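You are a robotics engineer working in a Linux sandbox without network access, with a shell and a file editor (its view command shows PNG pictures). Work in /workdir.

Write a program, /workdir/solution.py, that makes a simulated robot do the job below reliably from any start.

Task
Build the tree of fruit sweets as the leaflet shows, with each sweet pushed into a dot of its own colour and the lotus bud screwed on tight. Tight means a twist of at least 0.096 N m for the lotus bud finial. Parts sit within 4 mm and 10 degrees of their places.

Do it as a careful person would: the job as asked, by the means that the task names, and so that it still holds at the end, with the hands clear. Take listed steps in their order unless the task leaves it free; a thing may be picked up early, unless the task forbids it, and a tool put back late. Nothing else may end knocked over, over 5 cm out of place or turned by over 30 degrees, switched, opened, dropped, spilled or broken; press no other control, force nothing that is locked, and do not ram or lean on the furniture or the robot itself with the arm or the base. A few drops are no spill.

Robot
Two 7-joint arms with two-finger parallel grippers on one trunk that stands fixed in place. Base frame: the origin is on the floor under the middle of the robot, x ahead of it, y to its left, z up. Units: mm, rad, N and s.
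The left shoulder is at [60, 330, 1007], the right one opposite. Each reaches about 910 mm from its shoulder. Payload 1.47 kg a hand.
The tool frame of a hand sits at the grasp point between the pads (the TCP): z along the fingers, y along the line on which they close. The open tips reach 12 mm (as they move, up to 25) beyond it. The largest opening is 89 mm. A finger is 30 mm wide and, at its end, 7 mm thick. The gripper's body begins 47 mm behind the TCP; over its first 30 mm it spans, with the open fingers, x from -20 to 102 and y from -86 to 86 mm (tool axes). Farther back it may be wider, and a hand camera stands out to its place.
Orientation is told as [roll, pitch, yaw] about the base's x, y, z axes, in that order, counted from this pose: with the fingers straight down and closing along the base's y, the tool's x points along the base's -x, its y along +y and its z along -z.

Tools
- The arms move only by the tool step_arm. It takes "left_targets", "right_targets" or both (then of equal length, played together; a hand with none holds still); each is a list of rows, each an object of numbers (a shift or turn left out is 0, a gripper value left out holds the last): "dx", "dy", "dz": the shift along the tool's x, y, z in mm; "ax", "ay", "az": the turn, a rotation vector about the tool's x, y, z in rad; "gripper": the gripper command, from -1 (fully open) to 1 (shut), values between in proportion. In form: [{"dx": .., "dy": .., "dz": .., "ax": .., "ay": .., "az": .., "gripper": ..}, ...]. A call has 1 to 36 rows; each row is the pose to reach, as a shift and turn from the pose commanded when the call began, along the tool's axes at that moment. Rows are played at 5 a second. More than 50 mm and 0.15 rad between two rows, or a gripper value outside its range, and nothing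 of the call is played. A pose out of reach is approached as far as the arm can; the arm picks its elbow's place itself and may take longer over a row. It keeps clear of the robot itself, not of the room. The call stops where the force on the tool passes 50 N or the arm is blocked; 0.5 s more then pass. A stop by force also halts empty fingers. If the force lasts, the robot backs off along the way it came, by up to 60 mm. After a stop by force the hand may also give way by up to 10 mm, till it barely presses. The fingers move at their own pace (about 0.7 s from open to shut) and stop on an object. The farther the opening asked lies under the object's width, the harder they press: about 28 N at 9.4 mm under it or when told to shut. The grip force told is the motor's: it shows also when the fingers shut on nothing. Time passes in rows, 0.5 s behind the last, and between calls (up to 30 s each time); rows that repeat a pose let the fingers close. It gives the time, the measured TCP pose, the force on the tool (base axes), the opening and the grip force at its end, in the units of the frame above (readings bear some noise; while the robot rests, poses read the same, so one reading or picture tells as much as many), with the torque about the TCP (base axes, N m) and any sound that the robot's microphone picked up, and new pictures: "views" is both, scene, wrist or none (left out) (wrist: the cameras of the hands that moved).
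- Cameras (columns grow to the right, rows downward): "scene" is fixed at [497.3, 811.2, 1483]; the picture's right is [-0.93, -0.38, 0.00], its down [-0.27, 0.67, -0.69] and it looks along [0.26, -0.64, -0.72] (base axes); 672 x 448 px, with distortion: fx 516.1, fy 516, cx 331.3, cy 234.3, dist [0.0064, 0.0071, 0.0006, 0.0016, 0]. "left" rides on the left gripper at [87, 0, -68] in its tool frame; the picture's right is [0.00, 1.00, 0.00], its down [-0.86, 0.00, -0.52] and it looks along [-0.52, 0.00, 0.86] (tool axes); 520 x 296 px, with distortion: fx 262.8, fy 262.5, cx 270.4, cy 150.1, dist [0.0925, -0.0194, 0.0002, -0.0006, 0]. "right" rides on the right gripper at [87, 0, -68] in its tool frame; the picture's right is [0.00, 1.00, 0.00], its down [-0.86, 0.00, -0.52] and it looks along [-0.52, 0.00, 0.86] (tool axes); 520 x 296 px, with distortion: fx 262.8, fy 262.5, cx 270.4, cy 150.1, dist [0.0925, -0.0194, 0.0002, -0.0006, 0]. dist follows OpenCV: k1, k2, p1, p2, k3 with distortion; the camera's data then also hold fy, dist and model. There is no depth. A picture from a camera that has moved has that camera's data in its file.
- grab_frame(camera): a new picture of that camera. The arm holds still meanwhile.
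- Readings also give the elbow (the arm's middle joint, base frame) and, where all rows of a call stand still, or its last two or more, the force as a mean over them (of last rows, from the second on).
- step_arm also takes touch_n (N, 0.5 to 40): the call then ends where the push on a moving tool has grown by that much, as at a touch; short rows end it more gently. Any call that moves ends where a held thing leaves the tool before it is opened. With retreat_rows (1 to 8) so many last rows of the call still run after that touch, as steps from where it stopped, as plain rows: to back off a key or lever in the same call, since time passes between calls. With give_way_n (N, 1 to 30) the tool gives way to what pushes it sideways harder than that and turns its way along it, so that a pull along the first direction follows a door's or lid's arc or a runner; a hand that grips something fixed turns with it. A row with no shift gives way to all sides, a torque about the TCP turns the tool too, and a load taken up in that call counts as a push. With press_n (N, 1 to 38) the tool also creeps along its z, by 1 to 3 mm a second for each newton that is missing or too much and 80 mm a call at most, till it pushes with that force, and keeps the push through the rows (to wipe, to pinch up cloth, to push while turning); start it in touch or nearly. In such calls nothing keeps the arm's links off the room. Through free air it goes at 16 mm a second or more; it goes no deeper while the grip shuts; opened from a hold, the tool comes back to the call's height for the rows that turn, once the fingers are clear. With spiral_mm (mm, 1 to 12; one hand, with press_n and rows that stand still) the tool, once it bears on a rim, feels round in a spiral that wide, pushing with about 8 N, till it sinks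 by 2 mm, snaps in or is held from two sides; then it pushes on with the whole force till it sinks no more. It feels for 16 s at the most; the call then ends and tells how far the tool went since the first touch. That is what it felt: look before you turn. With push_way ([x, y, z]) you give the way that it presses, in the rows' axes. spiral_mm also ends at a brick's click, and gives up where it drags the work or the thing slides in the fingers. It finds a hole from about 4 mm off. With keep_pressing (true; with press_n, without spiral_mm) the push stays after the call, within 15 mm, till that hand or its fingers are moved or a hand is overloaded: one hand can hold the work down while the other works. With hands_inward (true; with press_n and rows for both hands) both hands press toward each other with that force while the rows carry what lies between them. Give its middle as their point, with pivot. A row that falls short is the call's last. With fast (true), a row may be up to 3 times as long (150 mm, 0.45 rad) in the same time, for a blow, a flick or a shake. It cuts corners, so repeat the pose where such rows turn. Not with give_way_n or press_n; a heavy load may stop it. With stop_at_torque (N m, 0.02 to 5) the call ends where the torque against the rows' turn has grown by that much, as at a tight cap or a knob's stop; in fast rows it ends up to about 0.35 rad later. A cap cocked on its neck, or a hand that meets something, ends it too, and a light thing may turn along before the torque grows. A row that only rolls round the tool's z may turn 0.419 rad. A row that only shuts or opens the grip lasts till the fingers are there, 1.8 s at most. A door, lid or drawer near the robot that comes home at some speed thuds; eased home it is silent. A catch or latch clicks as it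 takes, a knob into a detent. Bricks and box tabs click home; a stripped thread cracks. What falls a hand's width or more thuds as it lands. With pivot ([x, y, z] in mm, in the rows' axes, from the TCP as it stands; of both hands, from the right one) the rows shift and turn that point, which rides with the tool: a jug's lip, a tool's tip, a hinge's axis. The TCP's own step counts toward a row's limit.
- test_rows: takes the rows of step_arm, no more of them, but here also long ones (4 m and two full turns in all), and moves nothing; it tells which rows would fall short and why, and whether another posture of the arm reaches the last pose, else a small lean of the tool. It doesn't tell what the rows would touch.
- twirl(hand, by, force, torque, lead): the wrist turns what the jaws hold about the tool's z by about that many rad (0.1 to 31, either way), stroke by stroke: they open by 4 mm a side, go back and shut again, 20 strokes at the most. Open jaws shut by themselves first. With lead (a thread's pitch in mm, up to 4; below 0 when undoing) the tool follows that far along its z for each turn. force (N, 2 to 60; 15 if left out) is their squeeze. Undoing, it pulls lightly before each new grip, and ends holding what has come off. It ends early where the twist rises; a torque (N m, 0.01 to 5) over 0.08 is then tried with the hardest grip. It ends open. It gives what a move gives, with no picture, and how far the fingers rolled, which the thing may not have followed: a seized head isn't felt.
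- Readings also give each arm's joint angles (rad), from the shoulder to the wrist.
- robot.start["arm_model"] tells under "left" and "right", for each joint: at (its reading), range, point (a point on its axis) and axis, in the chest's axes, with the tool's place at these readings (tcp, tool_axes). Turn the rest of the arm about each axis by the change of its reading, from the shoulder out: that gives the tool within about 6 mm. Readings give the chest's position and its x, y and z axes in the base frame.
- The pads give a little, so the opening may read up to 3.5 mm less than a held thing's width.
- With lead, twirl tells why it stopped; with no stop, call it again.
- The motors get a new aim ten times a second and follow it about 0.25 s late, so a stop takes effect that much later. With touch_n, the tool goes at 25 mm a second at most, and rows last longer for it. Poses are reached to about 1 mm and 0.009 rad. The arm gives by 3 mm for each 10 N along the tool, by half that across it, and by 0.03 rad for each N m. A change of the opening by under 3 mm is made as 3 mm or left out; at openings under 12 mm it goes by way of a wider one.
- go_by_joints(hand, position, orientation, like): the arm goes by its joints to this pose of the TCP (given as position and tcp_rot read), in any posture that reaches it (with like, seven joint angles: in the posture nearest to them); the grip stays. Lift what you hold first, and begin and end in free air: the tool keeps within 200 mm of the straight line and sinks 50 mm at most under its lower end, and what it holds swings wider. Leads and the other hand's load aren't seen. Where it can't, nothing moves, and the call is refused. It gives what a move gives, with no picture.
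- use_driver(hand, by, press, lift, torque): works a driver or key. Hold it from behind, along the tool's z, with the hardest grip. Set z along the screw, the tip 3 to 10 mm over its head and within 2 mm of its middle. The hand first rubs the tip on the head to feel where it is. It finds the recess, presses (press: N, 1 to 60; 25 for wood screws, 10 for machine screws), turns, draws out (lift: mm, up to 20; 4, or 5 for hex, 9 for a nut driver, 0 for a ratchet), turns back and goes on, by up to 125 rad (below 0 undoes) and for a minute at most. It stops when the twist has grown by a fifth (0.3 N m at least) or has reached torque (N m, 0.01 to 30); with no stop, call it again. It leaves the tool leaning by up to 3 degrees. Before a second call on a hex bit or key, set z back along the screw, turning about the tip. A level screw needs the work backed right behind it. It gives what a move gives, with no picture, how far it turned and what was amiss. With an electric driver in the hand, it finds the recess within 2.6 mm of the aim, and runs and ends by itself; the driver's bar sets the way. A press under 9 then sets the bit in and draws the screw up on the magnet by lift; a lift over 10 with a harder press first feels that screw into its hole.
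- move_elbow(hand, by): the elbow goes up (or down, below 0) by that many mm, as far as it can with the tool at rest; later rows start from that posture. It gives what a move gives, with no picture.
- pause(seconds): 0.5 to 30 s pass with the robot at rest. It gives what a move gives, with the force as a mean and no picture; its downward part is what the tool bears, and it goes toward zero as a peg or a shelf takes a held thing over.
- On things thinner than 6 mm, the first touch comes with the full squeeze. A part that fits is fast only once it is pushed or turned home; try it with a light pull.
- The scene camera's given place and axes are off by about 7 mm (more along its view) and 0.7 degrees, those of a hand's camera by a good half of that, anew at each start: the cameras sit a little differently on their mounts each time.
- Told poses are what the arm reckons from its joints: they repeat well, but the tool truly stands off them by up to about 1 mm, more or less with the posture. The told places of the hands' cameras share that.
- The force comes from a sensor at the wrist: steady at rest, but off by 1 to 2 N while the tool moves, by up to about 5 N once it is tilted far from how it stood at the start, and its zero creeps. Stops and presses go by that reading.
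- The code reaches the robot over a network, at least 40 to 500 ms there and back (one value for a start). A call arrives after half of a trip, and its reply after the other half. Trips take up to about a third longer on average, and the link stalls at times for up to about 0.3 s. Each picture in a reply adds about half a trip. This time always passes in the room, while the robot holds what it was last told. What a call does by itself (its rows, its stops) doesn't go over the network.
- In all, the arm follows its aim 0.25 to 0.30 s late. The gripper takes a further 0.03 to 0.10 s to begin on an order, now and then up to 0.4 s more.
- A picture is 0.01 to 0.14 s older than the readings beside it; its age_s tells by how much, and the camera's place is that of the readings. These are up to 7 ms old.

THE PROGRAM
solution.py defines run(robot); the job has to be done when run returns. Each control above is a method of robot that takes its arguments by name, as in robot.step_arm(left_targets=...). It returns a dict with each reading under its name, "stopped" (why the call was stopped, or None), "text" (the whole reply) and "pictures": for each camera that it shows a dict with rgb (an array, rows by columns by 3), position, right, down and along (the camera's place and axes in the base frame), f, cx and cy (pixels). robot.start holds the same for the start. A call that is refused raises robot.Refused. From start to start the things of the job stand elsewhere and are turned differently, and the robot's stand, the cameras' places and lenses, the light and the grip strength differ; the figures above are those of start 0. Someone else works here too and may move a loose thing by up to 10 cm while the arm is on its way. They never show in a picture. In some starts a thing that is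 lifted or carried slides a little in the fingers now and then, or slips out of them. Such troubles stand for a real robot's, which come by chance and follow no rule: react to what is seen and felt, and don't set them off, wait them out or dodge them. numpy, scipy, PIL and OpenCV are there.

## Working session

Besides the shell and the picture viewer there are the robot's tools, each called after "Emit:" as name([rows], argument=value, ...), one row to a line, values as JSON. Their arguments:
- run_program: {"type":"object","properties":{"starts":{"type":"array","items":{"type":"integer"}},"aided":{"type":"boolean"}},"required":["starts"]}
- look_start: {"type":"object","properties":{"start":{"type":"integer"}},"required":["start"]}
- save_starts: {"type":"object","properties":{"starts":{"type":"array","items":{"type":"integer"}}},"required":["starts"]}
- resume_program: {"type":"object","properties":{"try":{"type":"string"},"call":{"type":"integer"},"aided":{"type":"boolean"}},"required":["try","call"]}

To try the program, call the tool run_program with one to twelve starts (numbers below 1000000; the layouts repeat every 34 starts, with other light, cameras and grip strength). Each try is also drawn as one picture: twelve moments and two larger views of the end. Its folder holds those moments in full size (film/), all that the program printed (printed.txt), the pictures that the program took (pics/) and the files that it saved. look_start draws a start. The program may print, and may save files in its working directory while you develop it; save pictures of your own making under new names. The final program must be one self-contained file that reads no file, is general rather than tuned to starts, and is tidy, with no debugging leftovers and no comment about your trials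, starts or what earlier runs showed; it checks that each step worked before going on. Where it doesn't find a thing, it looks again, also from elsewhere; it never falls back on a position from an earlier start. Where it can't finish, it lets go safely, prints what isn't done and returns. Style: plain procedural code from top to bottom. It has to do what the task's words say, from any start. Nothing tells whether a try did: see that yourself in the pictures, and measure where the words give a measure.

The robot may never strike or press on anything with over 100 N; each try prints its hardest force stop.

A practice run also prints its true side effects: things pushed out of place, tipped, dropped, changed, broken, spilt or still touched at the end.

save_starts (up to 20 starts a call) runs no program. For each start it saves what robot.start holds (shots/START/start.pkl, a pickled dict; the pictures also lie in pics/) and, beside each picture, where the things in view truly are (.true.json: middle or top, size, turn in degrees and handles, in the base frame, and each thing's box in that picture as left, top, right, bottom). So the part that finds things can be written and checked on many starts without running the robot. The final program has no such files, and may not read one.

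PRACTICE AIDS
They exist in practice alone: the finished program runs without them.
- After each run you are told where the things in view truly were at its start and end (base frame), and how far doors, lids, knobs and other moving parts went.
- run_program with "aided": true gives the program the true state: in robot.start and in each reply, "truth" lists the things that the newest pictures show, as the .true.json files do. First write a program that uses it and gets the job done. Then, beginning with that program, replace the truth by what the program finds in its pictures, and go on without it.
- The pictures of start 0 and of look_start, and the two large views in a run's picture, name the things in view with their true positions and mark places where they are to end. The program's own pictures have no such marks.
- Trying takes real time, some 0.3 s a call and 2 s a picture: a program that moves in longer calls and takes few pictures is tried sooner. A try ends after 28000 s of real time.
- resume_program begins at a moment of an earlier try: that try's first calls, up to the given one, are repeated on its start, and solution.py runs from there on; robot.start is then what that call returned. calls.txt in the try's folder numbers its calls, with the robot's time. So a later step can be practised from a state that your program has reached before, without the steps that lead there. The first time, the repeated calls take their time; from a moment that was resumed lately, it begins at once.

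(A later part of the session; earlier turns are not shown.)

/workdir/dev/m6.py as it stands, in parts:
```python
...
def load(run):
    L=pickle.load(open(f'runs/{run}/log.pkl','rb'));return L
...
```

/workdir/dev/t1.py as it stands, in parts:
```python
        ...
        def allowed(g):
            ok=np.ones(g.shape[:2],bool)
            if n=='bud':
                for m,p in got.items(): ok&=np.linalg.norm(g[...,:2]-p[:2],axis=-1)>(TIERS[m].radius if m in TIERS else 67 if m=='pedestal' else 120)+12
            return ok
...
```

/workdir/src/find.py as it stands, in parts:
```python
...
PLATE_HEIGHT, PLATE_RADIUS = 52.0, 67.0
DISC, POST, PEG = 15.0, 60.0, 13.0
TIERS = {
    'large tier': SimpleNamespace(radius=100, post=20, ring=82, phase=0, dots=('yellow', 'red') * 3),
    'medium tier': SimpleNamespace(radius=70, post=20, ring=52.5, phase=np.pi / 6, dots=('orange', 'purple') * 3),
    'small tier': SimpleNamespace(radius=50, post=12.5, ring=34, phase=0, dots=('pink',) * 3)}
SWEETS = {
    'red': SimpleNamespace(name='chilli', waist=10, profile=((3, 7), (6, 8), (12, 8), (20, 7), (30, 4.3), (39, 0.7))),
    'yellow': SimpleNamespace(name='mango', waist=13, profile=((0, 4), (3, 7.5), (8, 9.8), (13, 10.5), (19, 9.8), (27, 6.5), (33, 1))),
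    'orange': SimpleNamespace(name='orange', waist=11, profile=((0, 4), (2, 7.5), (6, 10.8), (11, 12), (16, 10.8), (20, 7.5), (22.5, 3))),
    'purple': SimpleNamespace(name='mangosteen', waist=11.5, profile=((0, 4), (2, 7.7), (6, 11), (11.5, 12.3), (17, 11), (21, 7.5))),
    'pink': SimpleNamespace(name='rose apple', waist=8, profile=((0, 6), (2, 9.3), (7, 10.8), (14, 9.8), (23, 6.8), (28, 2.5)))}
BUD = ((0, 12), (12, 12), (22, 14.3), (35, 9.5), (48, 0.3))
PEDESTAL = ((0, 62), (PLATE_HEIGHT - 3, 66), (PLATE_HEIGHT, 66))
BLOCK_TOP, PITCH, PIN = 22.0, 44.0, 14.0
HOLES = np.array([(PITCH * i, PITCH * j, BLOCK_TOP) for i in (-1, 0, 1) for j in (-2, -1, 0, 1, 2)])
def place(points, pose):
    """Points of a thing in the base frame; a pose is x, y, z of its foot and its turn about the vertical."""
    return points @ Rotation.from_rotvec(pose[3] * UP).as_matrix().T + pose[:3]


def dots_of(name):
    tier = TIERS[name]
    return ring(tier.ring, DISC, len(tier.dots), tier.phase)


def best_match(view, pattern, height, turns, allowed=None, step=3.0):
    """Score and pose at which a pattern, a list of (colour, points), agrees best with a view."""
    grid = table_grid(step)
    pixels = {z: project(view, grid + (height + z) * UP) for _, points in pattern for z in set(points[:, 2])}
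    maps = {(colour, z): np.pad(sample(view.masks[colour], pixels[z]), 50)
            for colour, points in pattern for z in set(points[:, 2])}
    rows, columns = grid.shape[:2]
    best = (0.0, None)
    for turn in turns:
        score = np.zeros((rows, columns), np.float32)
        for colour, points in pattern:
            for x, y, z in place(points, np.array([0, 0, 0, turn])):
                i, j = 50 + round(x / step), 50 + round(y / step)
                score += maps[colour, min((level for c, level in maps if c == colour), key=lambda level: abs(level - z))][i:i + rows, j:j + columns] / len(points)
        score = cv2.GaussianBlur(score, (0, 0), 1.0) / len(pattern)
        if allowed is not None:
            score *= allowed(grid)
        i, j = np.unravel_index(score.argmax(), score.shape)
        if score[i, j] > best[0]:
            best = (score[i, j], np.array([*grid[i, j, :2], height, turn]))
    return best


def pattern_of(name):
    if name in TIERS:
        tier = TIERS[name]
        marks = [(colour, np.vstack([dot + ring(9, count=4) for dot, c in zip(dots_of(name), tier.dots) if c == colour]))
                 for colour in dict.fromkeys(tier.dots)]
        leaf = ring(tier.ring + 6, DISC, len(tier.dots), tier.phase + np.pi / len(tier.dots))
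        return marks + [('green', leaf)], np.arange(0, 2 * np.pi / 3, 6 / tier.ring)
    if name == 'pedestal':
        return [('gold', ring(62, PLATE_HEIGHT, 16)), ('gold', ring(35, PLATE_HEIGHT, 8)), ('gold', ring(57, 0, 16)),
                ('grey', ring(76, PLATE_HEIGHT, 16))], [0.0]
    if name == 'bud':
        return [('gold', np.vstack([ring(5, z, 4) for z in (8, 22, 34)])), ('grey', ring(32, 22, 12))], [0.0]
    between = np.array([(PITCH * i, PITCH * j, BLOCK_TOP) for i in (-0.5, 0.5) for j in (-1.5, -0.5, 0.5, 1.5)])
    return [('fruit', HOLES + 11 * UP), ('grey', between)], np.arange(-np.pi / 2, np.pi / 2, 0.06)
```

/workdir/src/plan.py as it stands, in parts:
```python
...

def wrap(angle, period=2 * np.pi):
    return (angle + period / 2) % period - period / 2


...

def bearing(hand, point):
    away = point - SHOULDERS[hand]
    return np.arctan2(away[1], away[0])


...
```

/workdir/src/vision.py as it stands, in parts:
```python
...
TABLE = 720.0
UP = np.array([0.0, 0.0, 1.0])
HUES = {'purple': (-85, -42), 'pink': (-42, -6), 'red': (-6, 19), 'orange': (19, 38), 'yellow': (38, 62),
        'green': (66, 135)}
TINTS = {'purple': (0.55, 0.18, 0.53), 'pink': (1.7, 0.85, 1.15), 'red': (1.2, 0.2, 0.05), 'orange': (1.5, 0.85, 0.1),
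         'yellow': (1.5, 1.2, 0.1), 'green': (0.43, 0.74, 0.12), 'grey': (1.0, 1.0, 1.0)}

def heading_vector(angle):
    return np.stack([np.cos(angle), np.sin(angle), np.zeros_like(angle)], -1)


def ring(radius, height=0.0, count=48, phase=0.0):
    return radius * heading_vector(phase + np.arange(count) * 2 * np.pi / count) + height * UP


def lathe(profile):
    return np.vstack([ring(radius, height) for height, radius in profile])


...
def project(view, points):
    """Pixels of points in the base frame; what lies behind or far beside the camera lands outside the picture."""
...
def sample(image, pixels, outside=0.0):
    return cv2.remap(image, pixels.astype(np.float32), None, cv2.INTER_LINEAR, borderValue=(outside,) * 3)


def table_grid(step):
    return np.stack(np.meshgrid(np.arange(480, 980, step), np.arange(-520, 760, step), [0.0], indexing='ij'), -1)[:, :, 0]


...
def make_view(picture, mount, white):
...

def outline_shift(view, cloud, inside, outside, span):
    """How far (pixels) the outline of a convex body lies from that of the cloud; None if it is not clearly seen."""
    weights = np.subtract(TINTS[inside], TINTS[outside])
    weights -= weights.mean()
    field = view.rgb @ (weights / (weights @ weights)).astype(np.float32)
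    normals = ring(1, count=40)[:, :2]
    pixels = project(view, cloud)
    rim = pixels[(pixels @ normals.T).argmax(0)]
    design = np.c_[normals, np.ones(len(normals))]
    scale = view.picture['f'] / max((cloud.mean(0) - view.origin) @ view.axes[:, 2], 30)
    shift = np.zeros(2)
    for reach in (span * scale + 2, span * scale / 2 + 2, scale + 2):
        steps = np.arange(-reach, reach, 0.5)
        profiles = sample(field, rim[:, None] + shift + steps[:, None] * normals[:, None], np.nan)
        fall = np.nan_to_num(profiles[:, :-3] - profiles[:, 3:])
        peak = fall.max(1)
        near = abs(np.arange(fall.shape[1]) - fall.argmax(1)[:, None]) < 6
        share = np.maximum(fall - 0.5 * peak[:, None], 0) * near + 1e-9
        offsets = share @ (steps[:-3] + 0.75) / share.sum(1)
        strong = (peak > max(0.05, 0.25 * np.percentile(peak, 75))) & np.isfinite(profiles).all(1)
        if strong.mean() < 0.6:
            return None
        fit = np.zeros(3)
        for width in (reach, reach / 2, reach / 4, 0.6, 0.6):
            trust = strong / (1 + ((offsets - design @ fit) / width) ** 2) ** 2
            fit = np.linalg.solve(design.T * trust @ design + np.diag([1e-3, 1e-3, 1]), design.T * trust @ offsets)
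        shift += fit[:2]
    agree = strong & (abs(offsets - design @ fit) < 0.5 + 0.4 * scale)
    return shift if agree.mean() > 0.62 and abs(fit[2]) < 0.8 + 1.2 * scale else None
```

View /workdir/v/a.png

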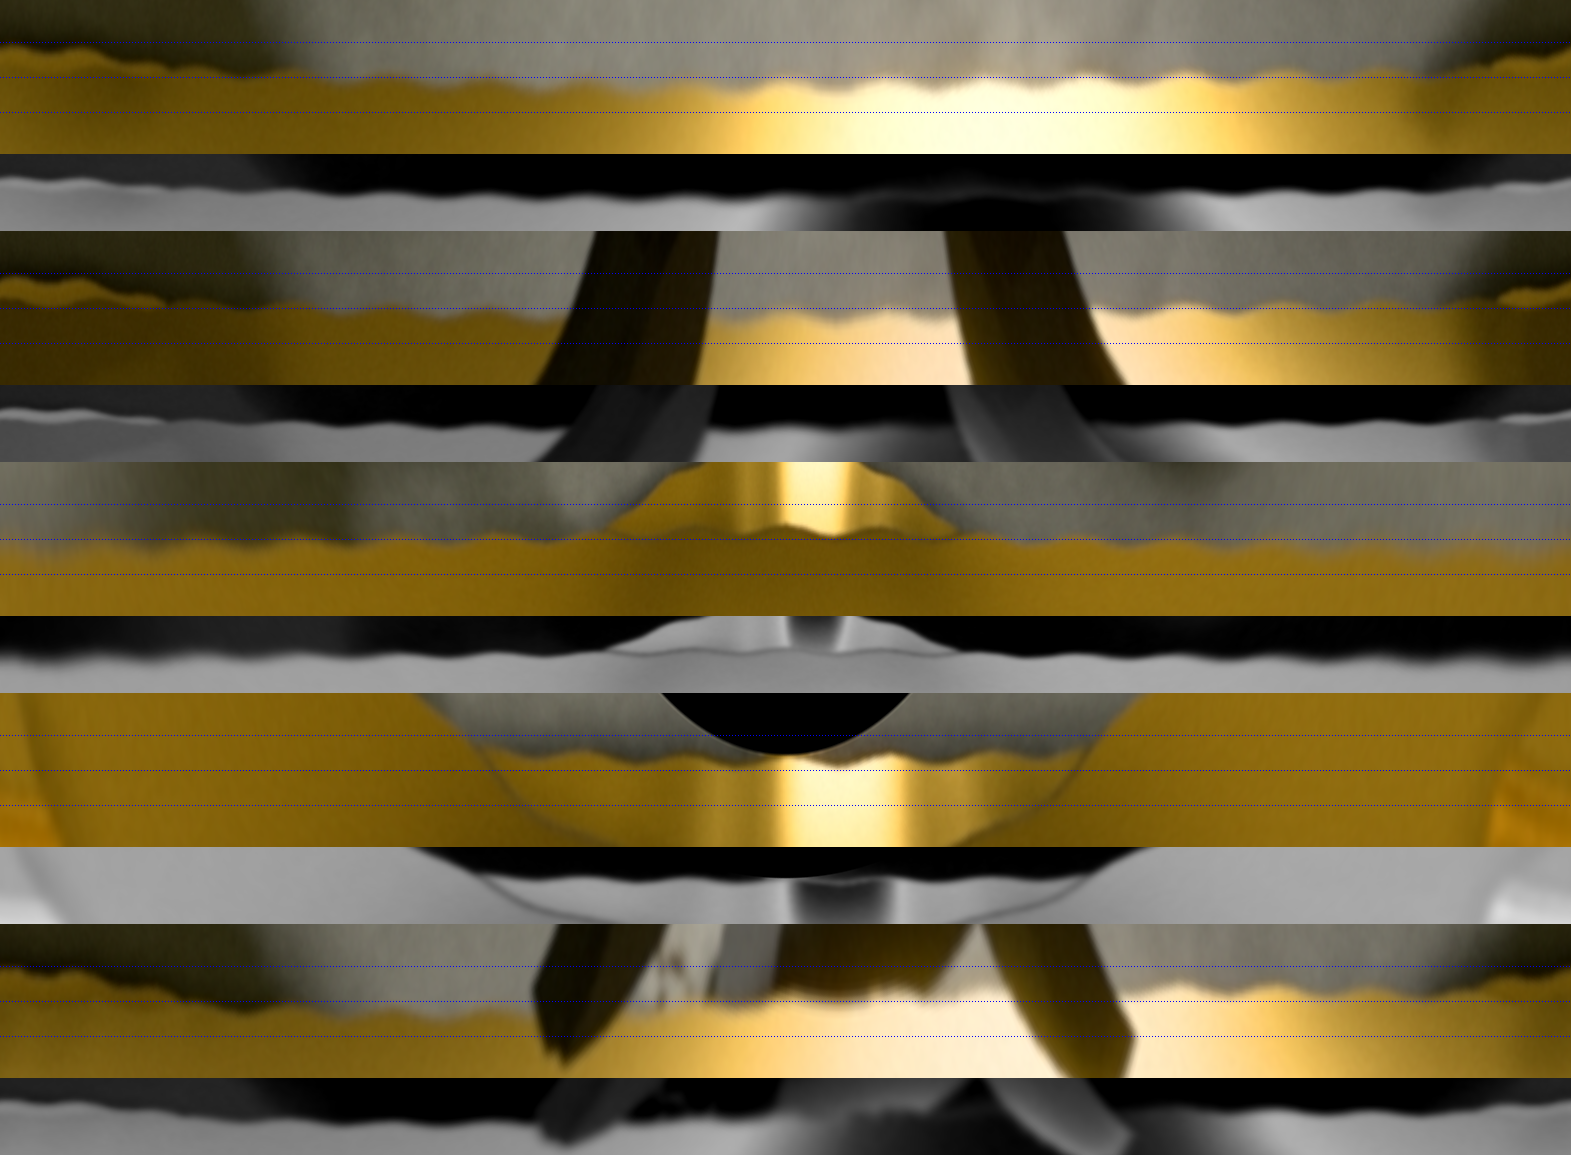

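```bash
cd /workdir; python - <<'E'
import re
s=open('src/vision.py').read()
s=s.replace('''def outline_shift(view, cloud, inside, outside, span):
    """How far (pixels) the outline of a convex body lies from that of the cloud; None if it is not clearly seen."""
    weights = np.subtract(TINTS[inside], TINTS[outside])
    weights -= weights.mean()
    field = view.rgb @ (weights / (weights @ weights)).astype(np.float32)
    normals''','''def contrast(inside, outside):
    """Channel weights that tell two colours apart whatever gloss or grey is added to them."""
    weights = np.subtract(TINTS[inside], TINTS[outside])
    weights -= weights.mean()
    return weights / (weights @ weights)


def outline_shift(view, cloud, weights, span, rough=0.4):
    """How far (pixels) the outline of a convex body lies from that of the cloud; None if it is not clearly seen."""
    field = view.rgb @ np.float32(weights)
    normals''')
s=s.replace("for width in (reach, reach / 2, reach / 4, 0.6, 0.6):","for width in (reach, reach / 2, reach / 4 + 0.3, tolerance, tolerance):")
s=s.replace("    shift = np.zeros(2)\n","    shift, tolerance = np.zeros(2), 0.5 + rough * scale\n")
s=s.replace("< 0.5 + 0.4 * scale)","< tolerance)").replace("(span * scale + 2, span * scale / 2 + 2, scale + 2)","(span * scale + 2, span * scale / 2 + 2, 1.5 * scale + 2)")
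open('src/vision.py','w').write(s)
s=open('src/find.py').read()
s=s.replace("PEDESTAL = ((0, 62), (PLATE_HEIGHT - 3, 66), (PLATE_HEIGHT, 66))","PEDESTAL = ((1, 66.3), (PLATE_HEIGHT, 64.3))\nGOLD_ON_GREY = (1.4, 0.0, -0.85)")
a=s.index('def best_match');s=s[:a]+'''def best_match(view, pattern, height, turns, allowed=None, step=3.0):
    """Score and pose at which a pattern, a list of colours with points at one height, agrees best with a view."""
    grid = table_grid(step)
    rows, columns = grid.shape[:2]
    maps = [np.pad(sample(view.masks[colour], project(view, grid + (height + points[0, 2]) * UP)), 50)
            for colour, points in pattern]
    best = (0.0, None)
    for turn in turns:
        score = 1.0 if allowed is None else allowed(grid)
        for seen, (_, points) in zip(maps, pattern):
            cells = 50 + np.round(place(points, np.array([0, 0, 0, turn]))[:, :2] / step).astype(int)
            score = score * (0.02 + sum(seen[i:i + rows, j:j + columns] for i, j in cells) / len(cells))
        score = cv2.GaussianBlur(score ** (1 / len(pattern)), (0, 0), 1.0)
        i, j = np.unravel_index(score.argmax(), score.shape)
        if score[i, j] > best[0]:
            best = (score[i, j], np.array([*grid[i, j, :2], height, turn]))
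    return best


def pattern_of(job, name):
    """The colours by which a thing is known, and the turns that have to be tried."""
    if name in TIERS:
        tier, count = TIERS[name], len(TIERS[name].dots)
        marks = [(colour, np.vstack([dot + ring(9, count=4) for dot, its in zip(dots_of(name), tier.dots) if its == colour]))
                 for colour in dict.fromkeys(tier.dots)]
        leaf = ring(tier.ring + 6, DISC, count, tier.phase + np.pi / count)
        return marks + [('green', leaf)], np.arange(-THIRD / 2, THIRD / 2, 6 / tier.ring)
    if name == 'pedestal':
        return [('gold', ring(60, PLATE_HEIGHT, 16)), ('gold', ring(35, PLATE_HEIGHT, 8)), ('gold', ring(60, 0, 16)),
                ('grey', ring(73, PLATE_HEIGHT, 16))], [0.0]
    if name == 'bud':
        return [('gold', ring(5, z, 4)) for z in (8, 22, 34)] + [('grey', ring(32, 22, 12))] * 2, [0.0]
    gaps = np.array([(PITCH * i, PITCH * j, BLOCK_TOP) for i in (-0.5, 0.5) for j in (-1.5, -0.5, 0.5, 1.5)])
    held = {index: colour for (owner, index), colour in job.sweets.items() if owner == 'block'}
    fruit = [(colour, HOLES[[index for index in held if held[index] == colour]] + 11 * UP) for colour in set(held.values())]
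    return (fruit or [('fruit', HOLES + 11 * UP)]) + [('grey', gaps)], np.arange(-1.57, 4.71 if held else 1.57, 0.06)


def marks_of(job, name):
    """The outlines by which a thing is measured: a point of it, the body round that point, its contrast and roughness."""
    if name in TIERS:
        return [(dot, np.vstack([ring(DOT)] + [lathe(SWEETS[colour].profile)] * ((name, index) in job.sweets)), contrast(colour, 'green'), 0.4)
                for index, (dot, colour) in enumerate(zip(dots_of(name), TIERS[name].dots))]
    if name == 'block':
        return [(HOLES[index], lathe(SWEETS[colour].profile), contrast(colour, 'grey'), 0.5)
                for (owner, index), colour in job.sweets.items() if owner == 'block']
    if name == 'pedestal':
        return [(PLATE_HEIGHT * UP, lathe(PEDESTAL) - PLATE_HEIGHT * UP, GOLD_ON_GREY, 1.1)]
    return [(22 * UP, lathe(BUD) - 22 * UP, GOLD_ON_GREY, 0.7)]


def sightings(job, view, name, pose, span):
    """Points of a thing with the pixels at which they are seen."""
    seen = []
    for point, body, weights, rough in marks_of(job, name):
        shift = outline_shift(view, body + place(point, pose), weights, span, rough)
        if shift is not None:
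            seen.append((point, project(view, place(point, pose)) + shift))
    return seen


def measure(job, view, name, pose):
    """The exact pose of a thing that stands near this pose and the number of marks that agree on it."""
    agreed = 0
    for span in (5, 2.5):
        seen = sightings(job, view, name, pose, span)
        if not seen:
            return pose, 0
        points, pixels = map(np.array, zip(*seen))
        changed = lambda change: pose + [change[0], change[1], 0, change[2] / 100]
        fit = least_squares(lambda change: np.r_[(project(view, place(points, changed(change))) - pixels).ravel(),
                                                 change * [0.02, 0.02, 0.3]], np.zeros(3), loss='soft_l1', f_scale=0.5)
        pose, agreed = changed(fit.x), (np.hypot(*fit.fun[:-3].reshape(-1, 2).T) < 2.2).sum()
    return pose, agreed


def peg_turn(view, pose):
    """The turn of the pedestal's three-sided peg, from the edges between its bright top and its dark sides."""
    brightness = np.log(view.rgb.sum(-1) + 0.1)
    along = np.linspace(-6.5, 6.5, 12)
    shifts = np.array([(x, y, 0) for x in np.arange(-2.5, 2.6, 0.5) for y in np.arange(-2.5, 2.6, 0.5)])
    top = pose[:3] + (PLATE_HEIGHT + PEG) * UP + shifts[:, None]
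    steps = []
    for turn in np.radians(np.arange(360)):
        edge = top + along[:, None] * heading_vector(turn + np.pi / 2)
        inner, outer = (sample(brightness, project(view, edge - depth * heading_vector(turn))) for depth in (3.7, 5.6))
        steps.append(np.sort(inner - outer)[:, :9].mean(1))
    score = np.reshape(steps, (3, 120, -1)).sum(0).max(1)
    return wrap(np.radians(score.argmax()), THIRD), score.max()


def sweet_colours(view, pose):
    """For each hole of the block, how much of each colour stands in it."""
    pixels = project(view, place(HOLES, pose)[:, None] + np.vstack([ring(3.5, z, 6) for z in (9, 15)]))
    return np.stack([sample(view.masks[colour], pixels).mean(1) for colour in SWEETS], 1)
'''
s=s.replace("DISC, POST, PEG = 15.0, 60.0, 13.0","DISC, POST, PEG, DOT = 15.0, 60.0, 13.0, 14.0")
open('src/find.py','w').write(s)
s=open('src/plan.py').read()
a=s.index('def wrap');b=s.index('def bearing');blk=s[a:b];s=s[:a]+s[b:]
open('src/plan.py','w').write(s)
s=open('src/vision.py').read()
s=s.replace("def heading_vector",blk+"def heading_vector").replace("UP = np.array([0.0, 0.0, 1.0])","UP = np.array([0.0, 0.0, 1.0])\nTHIRD = 2 * np.pi / 3")
open('src/vision.py','w').write(s)
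E
cat > dev/t3.py <<'E'
import sys,pickle,time;sys.path[:0]=['src','dev']
from find import *
np.set_printoptions(suppress=True,precision=2,linewidth=220)
mount,wh=pickle.load(open('dev/cal0.pkl','rb'))
LL={k:pickle.load(open(f'runs/00{k}_start0/log.pkl','rb')) for k in(4,5,6,7)}
V=lambda k,i,c:make_view(LL[k][i][1]['pictures'][c],mount[c],wh[c])
ARR=['purple','yellow','purple','yellow','pink','orange','red','pink','yellow','orange','red','pink','red','purple','orange']
job=SimpleNamespace(sweets={('block',i):c for i,c in enumerate(ARR)})
for k,i in((5,11),(5,12),(4,5),(5,2),(5,24),(5,0)):
    v=V(k,i,'left');sc,p=best_match(v,*pattern_of(job,'pedestal')[:1],TABLE,[0]);q,n=measure(job,v,'pedestal',p);t=peg_turn(v,q);print('ped',k,i,round(sc,2),p,q,n,np.degrees(t[0]),t[1])
for k,i in((4,0),(4,16),(4,17),(6,3),(6,4),(6,10),(6,31),(6,34),(6,41),(6,63),(6,70)):
    v=V(k,i,'right');pat,tu=pattern_of(job,'block');t0=time.time();sc,p=best_match(v,pat,TABLE,tu);t1=time.time();q,n=measure(job,v,'block',np.array([624,-61,720,.035]));
    seen=sightings(job,v,'block',q,2.5)
    print('block',k,i,round(sc,2),p,q,n,len(seen),f'{t1-t0:.1f} {time.time()-t1:.1f}',np.array([u-project(v,place(pt,q)) for pt,u in seen]).std(0) if seen else '')
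for k,i in((4,13),(4,14),(7,29),(5,0),(5,3)):
    v=V(k,i,'left');q,n=measure(job,v,'bud',np.array([581,472,720,0.]));print('bud',k,i,q,n)
E
python dev/t3.py
```

```text
ped 5 11 0.81 [768. 179. 720.   0.] [763.17 176.82 720.     0.  ] 1 13.000000000000005 1.8969197
ped 5 12 0.82 [765. 179. 720.   0.] [763.17 177.01 720.     0.  ] 1 12.000000000000004 2.0458
ped 4 5 0.92 [762. 176. 720.   0.] [761.54 177.2  720.     0.  ] 1 12.000000000000004 0.20528875
ped 5 2 0.3 [603. 383. 720.   0.] [603. 383. 720.   0.] 0 54.0 0.036036123
ped 5 24 0.79 [630. 188. 720.   0.] [630. 188. 720.   0.] 0 -57.00000000000001 0.109265044
ped 5 0 0.89 [765. 176. 720.   0.] [763.3  177.33 720.     0.  ] 1 9.0 0.03563624
block 4 0 0.97 [621.   -61.   720.     0.05] [625.1  -60.83 720.     0.03] 14 14 0.2 0.1 [0.24 0.49]
block 4 16 0.94 [621.   -61.   720.     0.05] [625.   -61.32 720.     0.03] 13 15 0.2 0.1 [0.82 0.81]
block 4 17 0.86 [636.   -64.   720.     0.05] [626.61 -60.97 720.     0.03] 7 8 0.2 0.1 [1.24 0.65]
block 6 3 0.94 [621.   -61.   720.     0.05] [624.97 -61.17 720.     0.03] 12 12 0.2 0.1 [0.57 0.55]
block 6 4 0.57 [624.   -58.   720.     0.05] [625.2  -61.32 720.     0.03] 6 7 0.2 0.1 [1.6  1.77]
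block 6 10 0.89 [621.   -61.   720.     0.05] [625.47 -61.57 720.     0.03] 13 14 0.2 0.1 [0.98 0.64]
block 6 31 0.55 [621.   -58.   720.     0.05] [625.18 -61.06 720.     0.03] 6 8 0.2 0.1 [1.55 0.69]
block 6 34 0.36 [627.   -67.   720.    -0.01] [624.84 -61.19 720.     0.03] 7 7 0.2 0.1 [0.48 0.29]
block 6 41 0.39 [624.   -67.   720.     0.05] [624.96 -60.63 720.     0.03] 6 6 0.2 0.1 [0.37 0.24]
block 6 63 0.73 [621.   -61.   720.     0.05] [625.02 -60.97 720.     0.03] 11 11 0.2 0.1 [0.48 0.36]
block 6 70 0.63 [621.   -58.   720.     0.05] [625.13 -60.66 720.     0.03] 10 11 0.2 0.1 [1.16 0.86]
bud 4 13 [581. 472. 720.   0.] 0
bud 4 14 [577.95 471.04 720.     0.  ] 1
bud 7 29 [582.17 471.   720.     0.  ] 1
bud 5 0 [580.57 471.58 720.     0.  ] 1
bud 5 3 [581. 472. 720.   0.] 0
```

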